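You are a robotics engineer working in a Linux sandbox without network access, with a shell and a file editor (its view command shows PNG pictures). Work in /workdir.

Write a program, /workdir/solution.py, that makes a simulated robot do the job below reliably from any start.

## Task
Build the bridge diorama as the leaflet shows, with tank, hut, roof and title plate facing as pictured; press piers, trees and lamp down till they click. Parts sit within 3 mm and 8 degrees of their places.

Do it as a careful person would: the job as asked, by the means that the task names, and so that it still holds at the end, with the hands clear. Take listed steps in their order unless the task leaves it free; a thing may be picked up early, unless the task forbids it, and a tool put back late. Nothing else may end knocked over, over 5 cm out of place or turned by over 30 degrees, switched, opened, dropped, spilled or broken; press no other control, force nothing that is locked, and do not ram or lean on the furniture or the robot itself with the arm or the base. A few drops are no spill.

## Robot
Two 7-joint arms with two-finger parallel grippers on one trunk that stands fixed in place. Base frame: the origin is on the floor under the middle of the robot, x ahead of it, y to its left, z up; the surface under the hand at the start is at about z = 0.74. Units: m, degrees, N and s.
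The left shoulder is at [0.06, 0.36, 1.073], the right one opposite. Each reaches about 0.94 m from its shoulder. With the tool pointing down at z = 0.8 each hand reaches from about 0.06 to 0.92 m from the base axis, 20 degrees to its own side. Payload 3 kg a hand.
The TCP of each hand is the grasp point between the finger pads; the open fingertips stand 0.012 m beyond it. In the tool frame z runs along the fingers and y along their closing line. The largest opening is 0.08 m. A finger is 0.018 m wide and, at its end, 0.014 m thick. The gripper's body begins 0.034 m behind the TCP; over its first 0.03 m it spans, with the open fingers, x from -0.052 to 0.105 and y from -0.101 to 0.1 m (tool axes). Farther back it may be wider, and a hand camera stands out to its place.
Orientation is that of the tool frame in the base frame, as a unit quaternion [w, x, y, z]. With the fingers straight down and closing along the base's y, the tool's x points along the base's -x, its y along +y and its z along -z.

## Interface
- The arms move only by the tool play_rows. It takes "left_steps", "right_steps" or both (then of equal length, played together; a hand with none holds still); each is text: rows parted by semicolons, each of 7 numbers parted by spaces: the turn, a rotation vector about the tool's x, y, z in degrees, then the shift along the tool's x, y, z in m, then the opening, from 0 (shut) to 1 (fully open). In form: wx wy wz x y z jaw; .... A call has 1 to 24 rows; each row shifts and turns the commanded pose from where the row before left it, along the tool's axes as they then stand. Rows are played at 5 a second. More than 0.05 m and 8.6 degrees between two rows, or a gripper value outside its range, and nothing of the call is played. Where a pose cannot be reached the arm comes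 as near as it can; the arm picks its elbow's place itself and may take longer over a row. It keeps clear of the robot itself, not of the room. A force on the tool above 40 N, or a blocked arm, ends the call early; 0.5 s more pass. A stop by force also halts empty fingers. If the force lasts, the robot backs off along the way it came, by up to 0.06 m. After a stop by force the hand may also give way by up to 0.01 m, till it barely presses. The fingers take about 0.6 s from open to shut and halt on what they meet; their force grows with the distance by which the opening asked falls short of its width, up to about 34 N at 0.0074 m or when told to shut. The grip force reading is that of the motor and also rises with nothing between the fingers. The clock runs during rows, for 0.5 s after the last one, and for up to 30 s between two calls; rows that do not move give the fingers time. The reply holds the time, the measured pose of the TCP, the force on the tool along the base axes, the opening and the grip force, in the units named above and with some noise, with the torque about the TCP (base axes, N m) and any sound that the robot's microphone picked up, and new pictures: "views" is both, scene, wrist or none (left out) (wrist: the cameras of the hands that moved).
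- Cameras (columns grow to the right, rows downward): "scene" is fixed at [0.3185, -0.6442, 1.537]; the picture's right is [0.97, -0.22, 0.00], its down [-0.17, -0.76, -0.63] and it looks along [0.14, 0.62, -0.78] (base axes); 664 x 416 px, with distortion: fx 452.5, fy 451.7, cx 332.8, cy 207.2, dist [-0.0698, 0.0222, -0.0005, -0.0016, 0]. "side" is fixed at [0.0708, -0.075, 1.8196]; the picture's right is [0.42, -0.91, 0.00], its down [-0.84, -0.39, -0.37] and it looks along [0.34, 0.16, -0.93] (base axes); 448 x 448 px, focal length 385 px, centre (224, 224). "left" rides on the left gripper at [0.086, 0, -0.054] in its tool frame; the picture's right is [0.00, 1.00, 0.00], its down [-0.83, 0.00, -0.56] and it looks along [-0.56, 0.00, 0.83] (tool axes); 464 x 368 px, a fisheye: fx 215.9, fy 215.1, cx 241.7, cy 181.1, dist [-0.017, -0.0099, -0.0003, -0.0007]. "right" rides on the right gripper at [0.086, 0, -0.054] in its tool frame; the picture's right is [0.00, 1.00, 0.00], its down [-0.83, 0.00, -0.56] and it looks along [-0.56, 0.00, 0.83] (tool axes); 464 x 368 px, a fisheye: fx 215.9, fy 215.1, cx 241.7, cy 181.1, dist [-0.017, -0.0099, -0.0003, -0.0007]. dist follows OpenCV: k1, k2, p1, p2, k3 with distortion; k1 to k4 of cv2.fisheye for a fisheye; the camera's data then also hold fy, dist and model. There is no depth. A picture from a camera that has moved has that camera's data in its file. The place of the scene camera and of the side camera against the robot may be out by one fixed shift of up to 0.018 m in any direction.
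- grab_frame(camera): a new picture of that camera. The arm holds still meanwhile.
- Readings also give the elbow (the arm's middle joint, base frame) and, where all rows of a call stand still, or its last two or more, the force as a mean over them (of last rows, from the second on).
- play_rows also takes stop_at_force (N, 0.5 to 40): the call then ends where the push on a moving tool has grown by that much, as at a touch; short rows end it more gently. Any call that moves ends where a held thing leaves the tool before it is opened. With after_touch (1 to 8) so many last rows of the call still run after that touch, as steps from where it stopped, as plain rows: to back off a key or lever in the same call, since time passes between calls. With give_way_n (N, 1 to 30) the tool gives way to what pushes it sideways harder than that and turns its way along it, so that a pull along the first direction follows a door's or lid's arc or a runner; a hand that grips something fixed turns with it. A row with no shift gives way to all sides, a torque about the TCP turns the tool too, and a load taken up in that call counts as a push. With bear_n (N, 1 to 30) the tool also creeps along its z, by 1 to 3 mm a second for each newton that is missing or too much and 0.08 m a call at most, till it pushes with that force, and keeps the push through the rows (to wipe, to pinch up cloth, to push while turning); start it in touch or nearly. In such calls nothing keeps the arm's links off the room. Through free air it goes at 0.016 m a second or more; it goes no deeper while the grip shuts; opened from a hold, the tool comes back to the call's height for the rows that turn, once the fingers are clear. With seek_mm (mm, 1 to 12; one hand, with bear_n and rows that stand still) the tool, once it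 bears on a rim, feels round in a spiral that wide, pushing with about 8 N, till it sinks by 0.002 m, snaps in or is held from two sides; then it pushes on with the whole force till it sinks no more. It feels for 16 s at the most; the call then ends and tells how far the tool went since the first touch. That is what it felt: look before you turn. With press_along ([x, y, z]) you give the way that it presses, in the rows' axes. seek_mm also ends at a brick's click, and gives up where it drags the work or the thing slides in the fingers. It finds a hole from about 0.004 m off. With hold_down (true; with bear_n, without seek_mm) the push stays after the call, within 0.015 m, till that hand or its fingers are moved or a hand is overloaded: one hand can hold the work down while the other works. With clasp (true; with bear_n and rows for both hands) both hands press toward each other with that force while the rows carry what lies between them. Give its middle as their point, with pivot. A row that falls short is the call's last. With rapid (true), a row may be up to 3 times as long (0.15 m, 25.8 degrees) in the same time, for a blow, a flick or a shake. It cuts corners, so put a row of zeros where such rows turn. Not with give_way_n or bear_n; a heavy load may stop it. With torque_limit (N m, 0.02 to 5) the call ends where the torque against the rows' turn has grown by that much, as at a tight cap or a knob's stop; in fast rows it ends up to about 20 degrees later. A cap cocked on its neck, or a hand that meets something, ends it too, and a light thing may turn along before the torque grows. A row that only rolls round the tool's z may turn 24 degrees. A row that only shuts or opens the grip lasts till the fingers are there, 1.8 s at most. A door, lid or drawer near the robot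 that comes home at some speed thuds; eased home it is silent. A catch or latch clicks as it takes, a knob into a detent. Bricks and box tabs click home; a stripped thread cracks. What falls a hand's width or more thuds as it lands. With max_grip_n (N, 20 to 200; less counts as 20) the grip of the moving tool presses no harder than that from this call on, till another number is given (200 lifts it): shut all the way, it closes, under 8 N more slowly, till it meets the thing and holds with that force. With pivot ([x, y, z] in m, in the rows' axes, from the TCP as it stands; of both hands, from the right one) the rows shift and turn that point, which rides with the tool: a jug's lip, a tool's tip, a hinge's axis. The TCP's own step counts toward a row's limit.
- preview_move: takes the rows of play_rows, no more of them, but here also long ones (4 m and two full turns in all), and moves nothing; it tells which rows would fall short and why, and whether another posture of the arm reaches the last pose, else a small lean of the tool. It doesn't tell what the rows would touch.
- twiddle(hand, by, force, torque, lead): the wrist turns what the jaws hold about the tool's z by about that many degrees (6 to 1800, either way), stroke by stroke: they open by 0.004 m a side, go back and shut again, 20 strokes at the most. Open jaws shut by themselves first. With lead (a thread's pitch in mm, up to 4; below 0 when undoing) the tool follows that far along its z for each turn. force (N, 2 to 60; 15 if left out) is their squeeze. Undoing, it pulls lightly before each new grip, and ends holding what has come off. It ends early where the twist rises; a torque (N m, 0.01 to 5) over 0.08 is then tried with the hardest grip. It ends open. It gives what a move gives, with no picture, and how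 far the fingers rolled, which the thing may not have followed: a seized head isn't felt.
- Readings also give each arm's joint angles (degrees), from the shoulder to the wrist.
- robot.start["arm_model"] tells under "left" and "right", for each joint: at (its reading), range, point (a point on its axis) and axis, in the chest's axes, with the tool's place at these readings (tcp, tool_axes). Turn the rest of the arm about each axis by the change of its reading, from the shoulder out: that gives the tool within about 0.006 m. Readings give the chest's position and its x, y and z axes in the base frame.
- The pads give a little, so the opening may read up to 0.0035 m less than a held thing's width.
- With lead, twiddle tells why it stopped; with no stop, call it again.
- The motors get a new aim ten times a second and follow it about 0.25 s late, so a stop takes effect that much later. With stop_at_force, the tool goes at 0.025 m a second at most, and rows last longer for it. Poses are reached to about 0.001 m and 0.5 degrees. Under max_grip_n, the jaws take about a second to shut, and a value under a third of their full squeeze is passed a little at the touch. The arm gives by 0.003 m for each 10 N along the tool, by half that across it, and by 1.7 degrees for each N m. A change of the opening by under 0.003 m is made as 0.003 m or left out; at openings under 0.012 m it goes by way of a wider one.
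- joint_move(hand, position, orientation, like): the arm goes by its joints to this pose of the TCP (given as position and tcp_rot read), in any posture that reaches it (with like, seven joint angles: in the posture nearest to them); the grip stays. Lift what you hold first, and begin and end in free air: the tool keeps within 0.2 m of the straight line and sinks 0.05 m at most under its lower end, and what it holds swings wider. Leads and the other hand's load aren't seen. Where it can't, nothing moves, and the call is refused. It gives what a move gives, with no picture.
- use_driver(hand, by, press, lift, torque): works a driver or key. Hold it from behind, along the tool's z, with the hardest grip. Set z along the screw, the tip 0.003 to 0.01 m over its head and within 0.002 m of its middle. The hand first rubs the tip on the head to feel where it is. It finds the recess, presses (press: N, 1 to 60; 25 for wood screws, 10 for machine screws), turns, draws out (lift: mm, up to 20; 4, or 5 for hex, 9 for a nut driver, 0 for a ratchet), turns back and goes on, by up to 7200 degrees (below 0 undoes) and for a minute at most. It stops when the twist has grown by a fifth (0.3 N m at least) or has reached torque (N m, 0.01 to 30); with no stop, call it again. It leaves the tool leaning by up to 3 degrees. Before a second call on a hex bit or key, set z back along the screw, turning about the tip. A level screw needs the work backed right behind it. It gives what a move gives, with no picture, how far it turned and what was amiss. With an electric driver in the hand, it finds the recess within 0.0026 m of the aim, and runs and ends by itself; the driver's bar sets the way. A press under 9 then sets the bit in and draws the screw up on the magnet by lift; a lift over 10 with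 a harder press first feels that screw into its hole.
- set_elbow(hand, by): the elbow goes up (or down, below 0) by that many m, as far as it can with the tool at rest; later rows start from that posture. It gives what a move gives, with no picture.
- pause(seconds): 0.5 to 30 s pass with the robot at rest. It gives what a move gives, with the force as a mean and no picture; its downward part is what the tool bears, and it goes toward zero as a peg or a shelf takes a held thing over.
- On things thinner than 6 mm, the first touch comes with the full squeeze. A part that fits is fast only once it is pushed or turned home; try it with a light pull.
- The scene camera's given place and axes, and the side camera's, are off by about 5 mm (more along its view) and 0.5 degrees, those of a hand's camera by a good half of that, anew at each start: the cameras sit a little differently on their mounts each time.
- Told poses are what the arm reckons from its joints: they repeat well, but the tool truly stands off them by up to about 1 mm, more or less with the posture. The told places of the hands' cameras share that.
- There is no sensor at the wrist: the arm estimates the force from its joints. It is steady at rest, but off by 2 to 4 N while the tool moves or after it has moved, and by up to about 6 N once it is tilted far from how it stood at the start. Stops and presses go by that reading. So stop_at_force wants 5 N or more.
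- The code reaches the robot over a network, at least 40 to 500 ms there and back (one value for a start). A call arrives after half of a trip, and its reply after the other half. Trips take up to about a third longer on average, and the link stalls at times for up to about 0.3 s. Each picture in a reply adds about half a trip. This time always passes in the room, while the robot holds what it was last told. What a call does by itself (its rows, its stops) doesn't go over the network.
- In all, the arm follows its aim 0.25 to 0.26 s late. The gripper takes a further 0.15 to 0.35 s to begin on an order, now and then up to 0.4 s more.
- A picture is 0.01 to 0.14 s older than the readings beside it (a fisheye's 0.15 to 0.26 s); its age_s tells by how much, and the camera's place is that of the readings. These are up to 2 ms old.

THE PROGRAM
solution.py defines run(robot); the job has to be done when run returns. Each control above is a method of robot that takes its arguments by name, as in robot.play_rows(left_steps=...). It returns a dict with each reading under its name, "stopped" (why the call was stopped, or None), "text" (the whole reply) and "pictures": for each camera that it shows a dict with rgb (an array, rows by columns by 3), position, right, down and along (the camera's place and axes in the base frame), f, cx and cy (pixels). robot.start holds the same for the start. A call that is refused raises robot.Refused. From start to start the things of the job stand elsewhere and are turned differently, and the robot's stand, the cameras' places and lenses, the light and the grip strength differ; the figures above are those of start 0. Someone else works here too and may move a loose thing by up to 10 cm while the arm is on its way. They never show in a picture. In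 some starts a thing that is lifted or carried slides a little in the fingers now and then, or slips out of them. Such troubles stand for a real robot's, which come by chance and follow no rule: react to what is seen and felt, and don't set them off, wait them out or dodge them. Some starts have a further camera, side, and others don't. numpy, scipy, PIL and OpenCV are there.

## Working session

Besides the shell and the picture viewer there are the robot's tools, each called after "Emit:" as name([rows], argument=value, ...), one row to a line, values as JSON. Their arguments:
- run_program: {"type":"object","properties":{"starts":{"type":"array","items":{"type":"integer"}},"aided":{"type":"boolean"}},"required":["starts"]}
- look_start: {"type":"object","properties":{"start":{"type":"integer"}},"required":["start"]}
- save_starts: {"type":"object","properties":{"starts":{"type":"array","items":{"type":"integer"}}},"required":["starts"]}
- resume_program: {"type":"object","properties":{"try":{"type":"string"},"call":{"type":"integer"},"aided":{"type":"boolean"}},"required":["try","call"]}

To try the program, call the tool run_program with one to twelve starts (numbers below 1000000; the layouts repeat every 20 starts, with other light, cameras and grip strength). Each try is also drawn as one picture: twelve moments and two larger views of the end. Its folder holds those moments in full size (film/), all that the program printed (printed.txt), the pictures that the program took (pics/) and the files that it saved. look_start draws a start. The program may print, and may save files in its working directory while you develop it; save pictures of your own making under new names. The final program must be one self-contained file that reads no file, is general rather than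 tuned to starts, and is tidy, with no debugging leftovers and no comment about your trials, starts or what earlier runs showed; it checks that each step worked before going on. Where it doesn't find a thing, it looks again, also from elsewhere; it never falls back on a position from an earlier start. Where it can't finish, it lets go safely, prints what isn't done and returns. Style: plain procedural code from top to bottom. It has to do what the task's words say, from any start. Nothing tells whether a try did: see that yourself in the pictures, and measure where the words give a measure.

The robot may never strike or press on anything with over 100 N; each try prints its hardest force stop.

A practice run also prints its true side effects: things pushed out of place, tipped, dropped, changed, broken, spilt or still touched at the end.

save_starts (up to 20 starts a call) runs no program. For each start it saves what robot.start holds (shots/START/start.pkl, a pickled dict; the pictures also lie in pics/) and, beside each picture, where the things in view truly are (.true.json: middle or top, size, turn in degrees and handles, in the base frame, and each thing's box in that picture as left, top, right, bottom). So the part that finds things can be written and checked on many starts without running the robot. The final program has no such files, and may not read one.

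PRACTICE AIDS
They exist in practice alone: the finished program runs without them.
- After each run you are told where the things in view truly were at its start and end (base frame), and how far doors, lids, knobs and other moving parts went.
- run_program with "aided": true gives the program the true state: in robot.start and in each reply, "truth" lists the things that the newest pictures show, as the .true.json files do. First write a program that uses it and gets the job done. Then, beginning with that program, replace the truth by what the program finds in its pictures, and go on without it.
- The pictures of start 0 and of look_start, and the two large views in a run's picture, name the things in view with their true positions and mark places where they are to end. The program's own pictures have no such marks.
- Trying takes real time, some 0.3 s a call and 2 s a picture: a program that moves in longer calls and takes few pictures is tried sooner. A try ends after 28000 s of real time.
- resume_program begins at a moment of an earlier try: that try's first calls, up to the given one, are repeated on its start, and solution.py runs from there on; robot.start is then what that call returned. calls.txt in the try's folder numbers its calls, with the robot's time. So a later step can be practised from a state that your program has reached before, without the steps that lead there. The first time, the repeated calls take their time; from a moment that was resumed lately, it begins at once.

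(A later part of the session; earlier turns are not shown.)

```bash
cd /workdir; cat src/60_handle* src/70_job*
```

```text
# ---------------------------------------------------------------- handling

NEAR = 14
MOST_PUSH = 35
# A part that stops higher than this (mm) over its seat stands on a rim.
ENTERED = {"pier": 3.2, "tree": 4, "lamp": 4, "tank": 1.9}
# Where to try a part next (mm), along the camera's line of sight and across it.
TAPS = sorted(product(np.arange(-2, 3) * 0.9, repeat=2), key=lambda tap: math.hypot(tap[0], 1.2 * tap[1]))[:15]


def gap(hand):
    return world.reading[hand + "_finger_gap"] / MM


def push(hand):
    return world.reading[hand + "_contact_force"][2]


def check_grip(part):
    if gap(part.hand) < 1:
        raise Trouble(f"the {part.kind} is not in the fingers")


def distrust_grasp(part):
    """Makes a held part go by way of the table, where it is looked at and taken afresh."""
    part.grasp, part.askew = Record(**vars(part.grasp)), True


def has_turned(part):
    return abs(gap(part.hand) - part.span) > 2.5


def let_go(part):
    hand = part.hand
    part.pose = tool_pose(hand) @ inv(part.held)
    part.hand = arms[hand].load = None
    set_jaws(hand, part.grasp.opening)


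def close_on(part, hand, grasp, tool):
    """Takes the open fingers the last way to a part and shuts them on it."""
    glide(hand, tool @ shift(z=-STRAIGHT), rest=0)
    if glide(hand, tool, stop_at_force=12) and apart(tool_pose(hand), tool)[0] > 2:
        part.lost = not part.hand
        raise Trouble(f"the fingers met something beside the {part.kind}")
    set_jaws(hand, 0)
    if not max(1, (grasp.width - 5) * grasp.final) < gap(hand) < grasp.width + 4:
        set_jaws(hand, grasp.opening)
        part.lost = not part.hand
        raise Trouble(f"the fingers did not close on the {part.kind}")


def take_up(part, hand, grasp):
    part.hand, part.grasp, part.held, part.span = hand, grasp, grasp.pose, gap(hand)
    part.examined = part.askew = False
    arms[hand].load = part


def pick(part, visit):
    """Finds a part afresh from above it and lifts it; False if it lies too differently for this visit."""
    hand, grasp = visit.hand, visit.grasp
    travel(hand, *visit.behind)
    set_jaws(hand, grasp.opening)
    views = [snapshot(hand)]
    check_neighbours(part, views[0])
    if not spot_again(part, views):
        part.lost = True
        raise Trouble(f"the {part.kind} is not where it was")
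    make_sure(part, views)
    pose = nearest_variant(part.kind, part.pose, visit.pose)
    tool = pose @ grasp.pose
    way_in = -np.outer(WAY[WAY <= STRAIGHT], tool[:3, 2]) * MM
    if len(views) > 1 or max(apart(pose, visit.pose)) > 8 or hand_room(tool, grasp, obstacles(part), way_in) < 0:
        return False
    close_on(part, hand, grasp, tool)
    take_up(part, hand, grasp)
    if glide(hand, shift(z=STRAIGHT) @ tool, pose @ inv(visit.pose) @ visit.above[1]):
        raise Trouble(f"the {part.kind} is caught")
    check_grip(part)
    return True


def look_at_load(part):
    """A picture by which the held part's place in the fingers is measured; it may have slid far down."""
    part.held = part.grasp.pose
    view = snapshot(part.hand)
    check_grip(part)
    level = unit(np.cross(view.tool[:3, 1], (0, 0, 1)))
    axes = np.array([level, np.cross((0, 0, 1), level), (0, 0, 1)]).T
    quality, pose = rank(part, [part.pose], [view], IN_FINGERS, axes)[0]
    slid_quality, slid = rank(part, [shift(z=-depth) @ part.pose for depth in (5, 9, 13)], [view], IN_FINGERS, axes)[0]
    part.pose = slid if slid_quality > quality + 0.07 else pose
    part.held = inv(part.pose) @ view.tool
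    return view


def withdraw(part):
    """Lets a part go and takes the hand away along its fingers."""
    hand = part.hand
    let_go(part)
    glide(hand, arms[hand].aim @ shift(z=-STRAIGHT), arms[hand].aim @ shift(z=-HOVER))


def lay(part, visit, any_way=False):
    """Puts the held part down on the table; if any way will do, it has to be looked at afterwards."""
    hand = visit.hand
    travel(hand, *visit.above)
    check_neighbours(part, look_at_load(part))
    any_way = any_way or part.askew or has_turned(part)
    if not visits(part, [visit.pose], [(hand, visit.grasp)]) or room_round(part, visit.pose) < 3 * MM:
        raise Trouble(f"the place for the {part.kind} is no longer free")
    tool = visit.pose @ part.held
    glide(hand, shift(z=STRAIGHT) @ tool, rest=0)
    touched = glide(hand, shift(z=4) @ tool, rest=0, stop_at_force=10)
    if touched and not any_way and apart(tool_pose(hand), tool)[0] > 12:
        world.clutter = np.r_[world.clutter, apply(visit.pose, SHAPES[part.kind].skin)]
        raise Trouble(f"something is in the {part.kind}'s way")
    if not (touched and any_way):
        glide(hand, shift(z=-1.5 if visit.pose[2, 2] > 0.99 else -0.7) @ tool, step=0.002, stop_at_force=8)
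    withdraw(part)
    part.pose, part.lost, part.sure = visit.pose, any_way, not part.tumbled


def drag(part, start, end):
    """Sets the shut fingertips lightly on a part and draws it along; it has to be looked at afterwards."""
    hand, tool = start.hand, start.pose @ start.grasp.pose
    travel(hand, *start.above)
    set_jaws(hand, 0)
    part.lost = True
    if not glide(hand, shift(z=10) @ tool, rest=0, stop_at_force=10):
        glide(hand, shift(z=-4) @ tool, step=0.002, stop_at_force=6)
        pressed = shift(z=-1.5) @ tool_pose(hand)
        glide(hand, pressed)
        glide(hand, end.pose @ inv(start.pose) @ pressed, step=0.003, rest=3, stop_at_force=15)
        part.pose = end.pose
    glide(hand, shift(z=HOVER) @ arms[hand].aim)


def hand_over(part, visit):
    """Passes the held part to the other hand."""
    giver, taker, opening = visit.hand, visit.taker, part.grasp.opening
    travel(giver, *visit.above)
    look_at_load(part)
    arms[taker.hand].parked = False
    set_jaws(taker.hand, taker.grasp.opening)
    follow_route(taker.hand, *taker.behind)
    check_grip(part)
    close_on(part, taker.hand, taker.grasp, part.pose @ taker.grasp.pose)
    arms[giver].load = None
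    take_up(part, taker.hand, taker.grasp)
    set_jaws(giver, opening)
    glide(giver, arms[giver].aim @ shift(z=-STRAIGHT), arms[giver].aim @ shift(z=-PARTED))
    check_grip(part)


def line_up(part, seat, tap=(0, 0)):
    """Holds a part just over its seat, as one picture shows the two."""
    view = look_at_load(part)
    follow_base([view])
    across = unit(view.tool[:3, 1] * (1, 1, 0))
    aside = frame((tap[0] * np.cross(across, (0, 0, 1)) + tap[1] * across + (0, 0, NEAR)) * MM)
    tool = aside @ world.base.pose @ seat @ part.held
    if has_turned(part) or glide(part.hand, tool @ inv(view.tool) @ arms[part.hand].aim, stop_at_force=10):
        distrust_grasp(part)
        raise Trouble(f"the {part.kind} is askew in the fingers, or something is in its way")


def height_over(part, seat):
    return (inv(world.base.pose @ seat) @ tool_pose(part.hand) @ inv(part.held))[2, 3] / MM


def press(hand, unloaded):
    """Presses down harder and harder until there is a click; tells whether there was."""
    for _ in range(9):
        if "snap" in world.heard or push(hand) - unloaded > MOST_PUSH - 2:
            break
        glide(hand, shift(z=-min(2.5, (MOST_PUSH - push(hand) + unloaded) / 2.6)) @ arms[hand].aim, rest=2)
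    return "snap" in world.heard


def press_on_top(part, hand):
    """Presses a seated part down with the shut fingertips; tells whether it clicks."""
    top = apply(part.pose, (0, 0, 20 * MM if part.kind == "pier" else SHAPES[part.kind].vertices[:, 2].max()))
    tool = frame(top, arms[hand].aim[:3, :3]) @ shift(z=-12)
    set_jaws(hand, 0)
    glide(hand, shift(z=NEAR) @ tool)
    unloaded = push(hand)
    glide(hand, shift(z=-3) @ tool, step=0.002, stop_at_force=8)
    clicked = press(hand, unloaded)
    glide(hand, shift(z=HOVER - 20) @ tool)
    return clicked


def insert(part, seat, visit):
    """Lowers the held part into its seat by light taps, presses it home if it is to click, and checks it."""
    hand = visit.hand
    travel(hand, *visit.above)
    seat = nearest_variant(part.kind, seat, inv(world.base.pose) @ visit.pose)
    line_up(part, seat)
    for tap in TAPS:
        line_up(part, seat, tap)
        world.heard, unloaded, over = "", push(hand), arms[hand].aim
        glide(hand, shift(z=-NEAR - 5) @ over, step=0.002, stop_at_force=8)
        if height_over(part, seat) < ENTERED.get(part.kind, 2.2) or "snap" in world.heard:
            break
        glide(hand, over)
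    else:
        distrust_grasp(part)
        raise Trouble(f"the {part.kind} does not go into its place")
    part.clicked = part.kind in CLICKING and press(hand, unloaded)
    if push(hand) - unloaded > 6:
        glide(hand, shift(z=(push(hand) - unloaded - 4) / 2.6) @ arms[hand].aim)
    withdraw(part)
    part.seat, part.pose = seat, world.base.pose @ seat
    if part.kind in CLICKING and not part.clicked:
        part.clicked = press_on_top(part, hand)
    if not part.clicked and not is_seated(part, hand, doubtful=tap not in TAPS[:3]):
        raise Trouble(f"the {part.kind} does not sit right")


def recover(trouble):
    """Brings the working hand up into free air, and notes a part that it has lost."""
    print(f"Setback: {trouble}.")
    for hand in sorted(HANDS, key=lambda hand: bool(arms[hand].load)):
        arm, part = arms[hand], arms[hand].load
        if part:
            arm.load = None
            play(hand, [np.zeros(6)] * 3)
            arm.load = part
            if gap(hand) < 1:
                let_go(part)
                part.pose, part.lost = resting(part.kind, frame(axes=part.pose[:3, :3]), *middle_of(part)[:2]), True
        if not arm.parked and not arm.load and not arms[other(hand)].parked:
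            glide(hand, arm.aim @ shift(z=-HOVER))
        if not arm.parked and arm.aim[2, 3] < TABLE + 0.11:
            back = shift(z=STRAIGHT) @ arm.aim if arm.load else arm.aim @ shift(z=-STRAIGHT)
            glide(hand, back, shift(z=HOVER - STRAIGHT) @ back)

# ---------------------------------------------------------------- the job

MOST_MOVES, MOST_SETBACKS = 30, 10
# A fit to pictures that show next to nothing of a thing fails with a numerical error.
SETBACKS = (Trouble, ValueError, IndexError)


def next_part(kind, seat):
    """The part to work on for a seat: one that is under way, else the nearest; looks for it if need be."""
    loose = [part for part in loose_parts() if part.kind == kind]
    loose = loose or [part for part in [look_for(kind, sweep())] if part]
    if not loose:
        raise Trouble(f"a {kind} is not to be seen")
    goal = (world.base.pose @ seat)[:3, 3]
    return min(loose, key=lambda part: (not part.hand, not part.handled, math.dist(middle_of(part), goal)))


def make_room(part, seat):
    """Helps a part that cannot go on: puts it down, looks at it anew or clears a loose part out of its way."""
    skin = SHAPES[part.kind].skin
    needed = cKDTree(np.r_[apply(part.pose, skin), apply(world.base.pose @ seat, skin)])
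    room, name = min([(needed.query(apply(thing.pose, SHAPES[thing.kind].skin))[0].min(), thing.name)
                      for thing in loose_parts() if thing is not part], default=(FAR, None))
    if part.hand:
        advance(part, None)
    elif not part.examined or room > 0.04:
        part.lost = True
        raise Trouble(f"no hand can bring the {part.kind} to its place")
    elif world.things[name].lost:
        hunt(world.things[name])
    else:
        advance(world.things[name], None)


def advance(part, seat):
    """Makes a part's next move toward its seat or, without a seat, out of the way."""
    part.handled = True
    if part.lost:
        hunt(part)
    if not part.hand:
        unclutter(part)
    ending, pick_up, put = plan_move(part, None if seat is None else world.base.pose @ seat)
    if not ending and seat is None:
        raise Trouble(f"no hand can move the {part.kind} aside")
    if not ending:
        make_room(part, seat)
    elif ending == "drag":
        drag(part, pick_up, put)
    elif not part.hand and not pick(part, pick_up):
        part.misses += 1
        part.lost = part.misses % 3 == 0
    elif ending == "insert":
        insert(part, seat, put)
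    elif ending == "pass":
        hand_over(part, put)
    else:
        lay(part, put, any_way=ending == "aside")


def fill_seat(kind, seat):
    """Moves a part, in as many moves as it takes, until it sits at a seat; returns it if it does."""
    setbacks = 0
    for _ in range(MOST_MOVES):
        world.doubt = max(0, setbacks - 1)
        try:
            part = next_part(kind, seat)
            held = next((thing for thing in loose_parts() if thing.hand), part)
            advance(held, seat if held is part else None)
            if part.seat is not None:
                return part
        except SETBACKS as trouble:
            recover(trouble)
            setbacks += 1
            if setbacks == MOST_SETBACKS:
                break
    return None


def clear_surroundings():
    """Moves those parts to free places that the growing diorama would box in."""
    world.doubt = 0
    for part in loose_parts():
        for _ in range(4):
            try:
                if not (part.hand or gets_boxed_in(part)):
                    break
                advance(part, None)
            except SETBACKS as trouble:
                recover(trouble)


def check_work(fitted):
    """Looks the diorama over and strikes off the parts that do not sit right."""
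    views = look_over()
    for number, part in reversed(list(enumerate(fitted))):
        proven = part.clicked or (part.kind in BEARING and fitted[number + 1])
        if not (proven or sits_right(part, views) or inspect(part, [])):
            fitted[number] = None


def build(fitted):
    """Goes through the leaflet's steps, looks the work over and does again what is amiss."""
    for _ in range(3):
        for number, (kind, *place) in enumerate(STEPS):
            if kind in TALL and not fitted[number]:
                clear_surroundings()
            fitted[number] = fitted[number] or fill_seat(kind, shift(*place))
            if not fitted[number]:
                return
        try:
            check_work(fitted)
            if all(fitted):
                return
        except SETBACKS as trouble:
            recover(trouble)


def clear_hands():
    """Puts down what a hand still holds and folds both arms away."""
    for hand in HANDS:
        part = arms[hand].load
        put = part and set_aside(part, ways_to_pick(part, [], []))[2]
        if put:
            lay(part, put, any_way=True)
    for hand in HANDS:
        park(hand)


def run(robot):
    set_up(robot)
    fitted = [None] * len(STEPS)
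    try:
        survey()
        build(fitted)
    except SETBACKS as trouble:
        print(f"Stopped: {trouble}.")
    for _ in range(3):
        try:
            clear_hands()
            break
        except SETBACKS as trouble:
            recover(trouble)
    undone = [kind for part, (kind, *_) in zip(fitted, STEPS) if not part]
    undone += [f"the click of a {part.kind}" for part in fitted if part and part.kind in CLICKING and not part.clicked]
    print("Not done: " + ", ".join(undone) if undone else "The diorama is built.")
```

```bash
cd /workdir; cat src/34_find*
```

```text
# ---------------------------------------------------------------- finding things

FLAT_BONUS = 0.05
# Heights (mm) of what a part can lie flat on: the table, the water, the rims in it, the banks.
LEVELS = (0, 12.7, 18.7, 42)


def level_grid(x0, x1, y0, y1, cell, height=TABLE):
    x, y = np.mgrid[x0:x1:cell, y0:y1:cell]
    return np.stack([x, y, np.full_like(x, height)], -1)


def square_grid(centre, half, cell):
    half = math.ceil(half / cell) * cell
    return level_grid(centre[0] - half, centre[0] + half + cell / 2, centre[1] - half,
                      centre[1] + half + cell / 2, cell, centre[2])


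def covered(view, things, grid, only=None):
    """The cells of a level grid that things cover in a view; with only, their solids of these materials."""
    mask, eye = np.zeros(grid.shape[:2], np.uint8), camera(view)[:3, 3]
    cell = grid[1, 0, 0] - grid[0, 0, 0]
    for thing in things:
        for (material, _), corners in zip(SOLIDS[thing.kind], SHAPES[thing.kind].solids):
            if only is None or material.split()[0] in only:
                cells = (on_level(view, apply(thing.pose, corners) - eye, grid[0, 0, 2]) - grid[0, 0]) / cell
                cv2.fillConvexPoly(mask, cv2.convexHull((16 * cells[:, 1::-1]).astype(np.int32)), 1, shift=4)
    return mask


def grown(mask, cells):
    return cv2.dilate(mask, cv2.getStructuringElement(cv2.MORPH_ELLIPSE, (2 * cells + 1,) * 2))


def evidence(view, materials, grid, known):
    """How much a grid's cells look like any of the materials, and which are seen past the known things."""
    pixels = project(view, grid)
    seen = usable(view, pixels) & (grown(covered(view, known + fingers(view), grid), 1) == 0)
    tone = tones(view, sample(view.rgb, pixels))
    like = np.max([likeness(tone, MATERIALS.index(name)) for name in materials], axis=0)
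    if "table" not in materials:
        like = like * (1 - likeness(tone, 0))
    return (like * seen).astype(np.float32), seen


def overview(views, materials, grid, known):
    """The evidence of several views together; near views count most."""
    total, weights = 0, 1e-3
    for view in views:
        like, seen = evidence(view, materials, grid, known)
        weight = seen * np.linalg.norm(grid - camera(view)[:3, 3], axis=2) ** -4
        total, weights = total + like * weight, weights + weight
    return (total / weights).astype(np.float32), weights > 1e-2


def balance_white(views):
    """Takes the table's colour in each camera as its white."""
    for hand in HANDS:
        grid = level_grid(0.42, 0.7, -0.55, 0.55, 0.01)
        pixels = [(view, project(view, grid)) for view in views if view.hand == hand]
        colours = np.concatenate([sample(view.rgb, at)[usable(view, at)] for view, at in pixels])
        arms[hand].white = np.median(colours[colours.sum(1) > np.median(colours.sum(1))], axis=0)
        for spread in (0.03, 0.015, 0.01):
            warmth, greenness, brightness = tones(pixels[0][0], colours)
            arms[hand].white = colours[(np.hypot(warmth, greenness) < spread) & (brightness > -0.45)].mean(0)


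def measure_table(views):
    """Finds the table's front and back edges and its left end; walls stand behind and to the left."""
    grid = level_grid(0.1, 1.3, -0.75, 1.1, 0.005)
    bare = overview(views, ["table"], grid, [])[0]
    patches = ndimage.label(ndimage.binary_opening(bare > 0.6, iterations=3))[0]
    top = patches == np.bincount(patches[patches > 0]).argmax()
    world.front, world.back = grid[top.sum(1) > 15, 0, 0][[0, -1]]
    world.right, world.left = grid[0, top.sum(0) > 15, 1][[0, -1]]


def over_table(point):
    return world.front < point[0] < world.back and point[1] < world.left - 0.01


def resting(kind, attitude, x, y):
    """The pose of a thing that lies on the table in this attitude, with its middle over x, y."""
    shape = SHAPES[kind]
    middle = apply(attitude, shape.middle)
    return frame((x - middle[0], y - middle[1], TABLE - apply(attitude, shape.vertices)[:, 2].min())) @ attitude


def settled(kind, pose):
    """The pose in which a part would lie still on a level surface, righted from this one."""
    shape = SHAPES[kind]
    up = max((pose[:3, :3] @ rest[2, :3] for rest in stable_attitudes(shape)), key=lambda axis: axis[2])
    righting = Rotation.align_vectors((0, 0, 1), up)[0].as_matrix()
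    x, y, z = apply(pose, shape.middle)
    flat = resting(kind, frame(axes=righting @ pose[:3, :3]), x, y)
    return min((shift(z=level) @ flat for level in LEVELS), key=lambda lying: abs(apply(lying, shape.middle)[2] - z))


def middle_of(thing):
    return apply(thing.pose, SHAPES[thing.kind].middle)


def variants(kind, pose):
    """The poses that are the same as this one for a part of this kind."""
    count = SYMMETRY.get(kind, 1)
    return [pose @ turn("z", 360 * i / count) for i in range(count)]


def nearest_variant(kind, pose, like):
    """The pose that is the same as this one for a part of this kind and most like another."""
    change, count = inv(pose) @ like, SYMMETRY.get(kind, 1)
    angle = math.degrees(math.atan2(change[1, 0] - change[0, 1], change[0, 0] + change[1, 1]))
    return pose @ turn("z", angle if count > 2 else round(angle * count / 360) * 360 / count)


def both_ways(pose):
    return [pose, pose @ turn("z", 180)]


def mismatch(kind, pose, like):
    """By how many mm or degrees two poses of a part differ."""
    return max(apart(nearest_variant(kind, pose, like), like))


def clearest(views, point, known, count=3):
    """The nearest views that show a point."""
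    def shows(view):
        pixel = project(view, np.array([point]))
        return (usable(view, pixel)[0] and trace(view, pixel, known + fingers(view))[0][0]
                > np.linalg.norm(point - camera(view)[:3, 3]) - 0.02)
    return sorted(filter(shows, views), key=lambda view: np.linalg.norm(camera(view)[:3, 3] - point))[:count]


def match_outline(kind, rests, views, centre, reach, known):
    """Scores and poses at which a kind's outline matches the pictures near a point, best first."""
    radius, materials = SHAPES[kind].radius, LOOKS[kind].split()
    cell, half = max(1.5 * MM, radius / 45), 1.25 * radius + 10 * MM
    patch, whole = square_grid(centre, half, cell), square_grid(centre, half + reach, cell)
    pictures = [evidence(view, materials, whole, known)[0] for view in views]
    found = []
    for rest in rests:
        scan = []
        for yaw in range(0, 360, 6 if radius > 0.06 else 10):
            thing, total = Record(kind=kind, pose=resting(kind, turn("z", yaw) @ rest, *centre[:2])), 0
            for view, picture in zip(views, pictures):
                inside = covered(view, [thing], patch, materials)
                ring = grown(inside, 4) - grown(inside, 1)
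                stencil = inside / (inside.sum() + 1) - ring / (ring.sum() + 1)
                total = total + cv2.matchTemplate(picture, stencil.astype(np.float32), cv2.TM_CCORR) / len(views)
            step = whole[np.unravel_index(total.argmax(), total.shape)] - patch[0, 0]
            scan.append((total.max(), frame(step) @ thing.pose))
        scores = np.array([score for score, _ in scan])
        found += [scan[i] for i in np.flatnonzero(scores == ndimage.maximum_filter1d(scores, 7, mode="wrap"))[:6]]
    return sorted(found, key=lambda entry: -entry[0])


def agreement(thing, views):
    """How well the pixels on and round a thing show the materials that they should, from 0 to 1."""
    shape = SHAPES[thing.kind]
    points = apply(thing.pose, shape.skin[::len(shape.skin) // 700 + 1])
    likes, materials = [], []
    for view in views:
        pixels = project(view, points) + np.random.default_rng(0).normal(0, 3, (len(points), 2))
        _, material, _, index = trace(view, pixels, scene_for(view, thing))
        like = likeness(tones(view, sample(view.rgb, pixels[None])[0]), material)
        own = usable(view, pixels) & (index <= 0)
        likes, materials = np.r_[likes, like[own]], np.r_[materials, material[own]]
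    weights = (np.bincount(materials.astype(int), minlength=1) + 10.0)[materials.astype(int)] ** -0.7
    return (likes * weights).sum() / max(weights.sum(), 2)


def rank(thing, poses, views, *freedom):
    """Quality and pose of each guess at a thing's pose after fitting it to the views, best first."""
    ranked = []
    for pose in poses:
        guess = Record(name=thing.name, kind=thing.kind, pose=pose)
        ranked.append((math.sqrt(refine(guess, views, *freedom) * agreement(guess, views)), guess.pose))
    return sorted(ranked, key=lambda entry: -entry[0])


def rank_fallen(thing, poses, views):
    """Like rank, for a part that may lie in any way; to lie flat is likelier, and to lean on nothing is not."""
    loose = rank(thing, poses, views, FALLEN)
    flat = rank(thing, [settled(thing.kind, pose) for _, pose in loose[:5]], views)
    ranked = [(quality + FLAT_BONUS, pose) for quality, pose in flat]
    ranked += [(quality - 2 * FLAT_BONUS * (room_round(thing, pose) > 8 * MM), pose) for quality, pose in loose]
    return sorted(ranked, key=lambda entry: -entry[0])


def nudged(pose):
    """A pose and its near neighbours, so that a fit does not stay caught on the wrong edges."""
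    return [pose] + [frame(axis * (1, 1, 0) * step * MM) @ pose for axis in pose[:3, :3].T if abs(axis[2]) < 0.6
                     for step in (-5, -2.5, 2.5, 5)]


def others(thing):
    return [other_thing for other_thing in world.things if other_thing.name != thing.name and not other_thing.lost]


def loose_parts():
    return [thing for thing in world.things if thing.kind not in FIXTURES and thing.seat is None]


def likely_places(thing, views, around=None, reach=0.15):
    """The middles of patches in a thing's colours that no other known thing accounts for, best first."""
    kind, known = thing.kind, others(thing)
    size, cell = min(SHAPES[kind].radius, 0.1), 3 * MM
    grid = level_grid(world.front, world.back, world.right, world.left - 0.015, cell, TABLE + min(size / 3, 0.03))
    like = overview(views, ["paper"] if kind == "leaflet" else LOOKS[kind].split(), grid, known)[0]
    bare, seen = overview(views, ["table"], grid, known)
    crowd = cv2.GaussianBlur(seen * (1 - bare), (0, 0), size / cell) * (kind not in FIXTURES)
    blobs, places = cv2.GaussianBlur(like, (0, 0), size / cell / 3) / (crowd + 0.05), []
    centre, reach = ((0, 0, 0), WORKSPACE) if around is None else (around, reach)
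    blobs[np.linalg.norm((grid - centre)[..., :2], axis=2) > reach] = 0
    while len(places) < 10 and blobs.max() > 0.4:
        places.append(grid[np.unravel_index(blobs.argmax(), blobs.shape)])
        blobs[np.linalg.norm(grid - places[-1], axis=2) < size] = 0
    return places


def search(thing, views, *where):
    """The ranked guesses at the pose of a thing that rests on the table in one of its usual ways."""
    kind, known, matches = thing.kind, others(thing), []
    for centre in likely_places(thing, views, *where):
        near = clearest(views, centre, known)
        if near:
            leeway = 0.15 if kind == "leaflet" else 0.7 * min(SHAPES[kind].radius, 0.1)
            for _ in range(1 + (kind in FIXTURES)):
                found = match_outline(kind, USUAL_RESTS.get(kind, [UPRIGHT]), near, centre, leeway, known)
                centre = np.r_[middle_of(Record(kind=kind, pose=found[0][1]))[:2], centre[2]]
                leeway = 0.03
            matches.append((found, near))
    best = max([found[0][0] for found, _ in matches], default=0)
    ranked = [entry for found, near in matches for entry in
              rank(thing, [pose for score, pose in found if score > max(0.7 * best, 0.2)], near)]
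    return sorted(ranked, key=lambda entry: -entry[0])


def occupancy(thing, views, voxels):
    """How much the views speak for (1) or against (-1) a thing filling each voxel."""
    total, count = 0, 0
    for view in views:
        pixels = np.mgrid[:view.rgb.shape[1]:1.5, :view.rgb.shape[0]:1.5].T
        reach, material = (found.reshape(pixels.shape[:2]) for found in
                           trace(view, pixels.reshape(-1, 2), others(thing) + fingers(view))[:2])
        tone = tones(view, sample(view.rgb, pixels))
        like = np.max([likeness(tone, MATERIALS.index(name)) for name in LOOKS[thing.kind].split()], axis=0)
        expected = np.max([likeness(tone, np.roll(material, step, (0, 1)))
                           for step in product((-1, 0, 1), repeat=2)], axis=0)
        at = project(view, voxels.reshape(len(voxels), -1, 3))
        seen = usable(view, at) & (np.linalg.norm(voxels - camera(view)[:3, 3], axis=3).reshape(at.shape[:2])
                                   < sample(reach.astype(np.float32), at / 1.5) + 2 * MM)
        total, count = total + seen * sample((like - expected).astype(np.float32), at / 1.5), count + seen
    return np.where(count > 0, total / (count + 1), -0.3).reshape(voxels.shape[:3])


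def search_fallen(thing, views, around):
    """The ranked guesses at the pose of a thing that may lie in any way, on the table or on other things."""
    shape, cell, rng = SHAPES[thing.kind], 3 * MM, np.random.default_rng(0)
    voxels = square_grid(np.r_[around[:2], TABLE], 0.17, cell)[:, :, None] + np.outer(np.arange(-2, 36), (0, 0, cell))
    field = occupancy(thing, views, voxels)
    chance = ndimage.gaussian_filter(np.maximum(field - 0.2, 0), shape.radius / cell / 4).ravel() ** 3 + 1e-30
    places = voxels.reshape(-1, 3)[rng.choice(len(chance), 1200, p=chance / chance.sum())]
    turns, skin = Rotation.random(1200, rng).as_matrix(), shape.skin[::len(shape.skin) // 120 + 1] - shape.middle

    def fill(places, turns):
        points = (skin @ turns.swapaxes(1, 2) + places[:, None] - voxels[0, 0, 0]) / cell
        return ndimage.map_coordinates(field, np.moveaxis(points, 2, 0), order=1, cval=-0.5).mean(1)

    scores = fill(places, turns)
    for spread in np.geomspace(0.4, 0.03, 120):
        moved = places + rng.normal(0, spread * 0.015, places.shape)
        spins = rng.normal(0, spread * rng.random((len(places), 1)), places.shape)
        turned = Rotation.from_rotvec(spins).as_matrix() @ turns
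        tried = fill(moved, turned)
        better = tried > scores
        places[better], turns[better], scores[better] = moved[better], turned[better], tried[better]
    poses = []
    for i in np.argsort(-scores)[:400]:
        pose = frame(places[i], turns[i]) @ frame(-shape.middle)
        if (len(poses) < 24 and scores[i] > 0.6 * scores.max()
                and all(mismatch(thing.kind, pose, kept) > 25 for kept in poses)):
            poses.append(pose)
    return rank_fallen(thing, poses, views)


def in_sight(thing, view):
    """The share of a thing that a view would show."""
    skin = SHAPES[thing.kind].skin
    pixels = project(view, apply(thing.pose, skin[::len(skin) // 80 + 1]))
    return np.mean(usable(view, pixels) & (trace(view, pixels, scene_for(view, thing))[3] <= 0))


def marks_shown(thing, view):
    """How much a view speaks for or against a thing's strokes being where its pose puts them."""
    *edges, strokes = MARKS[thing.kind]
    along = np.arange(min(strokes) - 1, max(strokes) + 1, 0.5)
    points = apply(thing.pose, np.array([[(x, *across) for x in along] for across in np.linspace(*edges, 7)]) * MM)
    pixels = project(view, points)
    reach, _, normal, _ = trace(view, pixels[3], scene_for(view, thing))
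    toward_eye = camera(view)[:3, 3] - points[3]
    seen = (usable(view, pixels[3]) & (reach > np.linalg.norm(toward_eye, axis=1) - 0.5 * MM)
            & ((normal * unit(toward_eye)).sum(1) > 0.35))
    if seen.mean() < 0.5:
        return 0
    darkness = -np.log(sample(view.rgb, pixels).sum(2) + 5).mean(0)
    pattern = np.exp(-(along[:, None] - strokes) ** 2).sum(1)
    darkness, pattern = (unit(seen * (ndimage.gaussian_filter1d(line, 1.5) - ndimage.gaussian_filter1d(line, 5)) + 1e-9)
                         for line in (darkness, pattern))
    return (max(np.roll(pattern, step) @ darkness for step in range(-4, 5)) - 0.45) * seen.mean()


def lookalikes(thing, views):
    """A thing in each of the poses that could be taken for its present one, fitted to the views."""
    shape, guesses = SHAPES[thing.kind], []
    changes = [UPRIGHT] + LOOKALIKES.get(thing.kind, [])
    for tumble, change in product([UPRIGHT] + TUMBLES.get(thing.kind, []) * thing.tumbled, changes):
        pose = thing.pose @ frame(shape.middle) @ tumble @ frame(-shape.middle) @ change
        guess = Record(name=thing.name, kind=thing.kind, pose=pose, quality=0)
        if thing.tumbled:
            guess.quality, guess.pose = rank_fallen(thing, [pose], views)[0]
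        elif len(changes) == 2:
            lowest, low = (apply(T, shape.vertices)[:, 2].min() for T in (thing.pose, pose))
            guess.pose = frame((0, 0, lowest - low)) @ pose
            refine(guess, views)
        guesses.append(guess)
    return guesses


def settle_facing(thing, views):
    """Gives a thing that of its look-alike poses which the pixels favour; tells whether they do so clearly."""
    guesses = lookalikes(thing, views)
    scores = np.array([500.0 * len(views) * guess.quality for guess in guesses])
    for view in views:
        corners = np.concatenate([project(view, apply(guess.pose, SHAPES[thing.kind].vertices)) for guess in guesses])
        (left, top), (right, bottom) = corners.min(0), corners.max(0)
        pixels = np.mgrid[left:right:1.5, top:bottom:1.5].reshape(2, -1).T
        tone = tones(view, sample(view.rgb, pixels[None])[0])
        scores += [likeness(tone, trace(view, pixels, scene_for(view, guess))[1]) @ usable(view, pixels)
                   + (300 * marks_shown(guess, view) if thing.kind in MARKS else 0) for guess in guesses]
    thing.pose = guesses[scores.argmax()].pose
    return all(mismatch(thing.kind, guess.pose, thing.pose) < 20
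               for guess, score in zip(guesses, scores) if score > scores.max() - 35)


def map_clutter(views):
    """Points on whatever else stands on the table, carved out of the space through which bare table shows."""
    cell, layers = 0.01, 15
    grid = level_grid(world.front + 0.02, world.back + 0.05, -0.8, world.left - 0.02, cell)
    carved, strange = np.zeros((*grid.shape[:2], layers), bool), np.zeros(grid.shape[:2])
    for view in views:
        bare, seen = evidence(view, ["table"], grid, world.things)
        strange += seen * (1 - 2 * bare)
        patches = ndimage.label(ndimage.binary_opening(bare > 0.6, np.ones((3, 3))))[0]
        bare = ((patches > 0) & (np.bincount(patches.ravel())[patches] > 60)).astype(np.float32)
        eye = camera(view)[:3, 3]
        for layer in range(layers):
            beyond = on_level(view, grid + (0, 0, layer * cell) - eye) - grid[0, 0]
            carved[..., layer] |= sample(bare, beyond[..., 1::-1] / cell) > 0.6
    footprint = ndimage.binary_opening((strange > 1.2) & ~carved[..., 0], np.ones((2, 2)))
    footprint = footprint | ndimage.binary_closing(footprint, iterations=3)
    solid = ndimage.binary_dilation(footprint[..., None] & (np.cumsum(carved, axis=2) == 0))
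    world.clutter = np.argwhere(solid & ~ndimage.binary_erosion(solid)) * cell + grid[0, 0]


def unclutter(part):
    """Forgets clutter that was mapped where a part turns out to lie."""
    distance = cKDTree(apply(part.pose, SHAPES[part.kind].skin)[:, :2]).query(world.clutter[:, :2])[0]
    if distance.min(initial=FAR) < 5 * MM:
        world.clutter = world.clutter[distance > 25 * MM]
```

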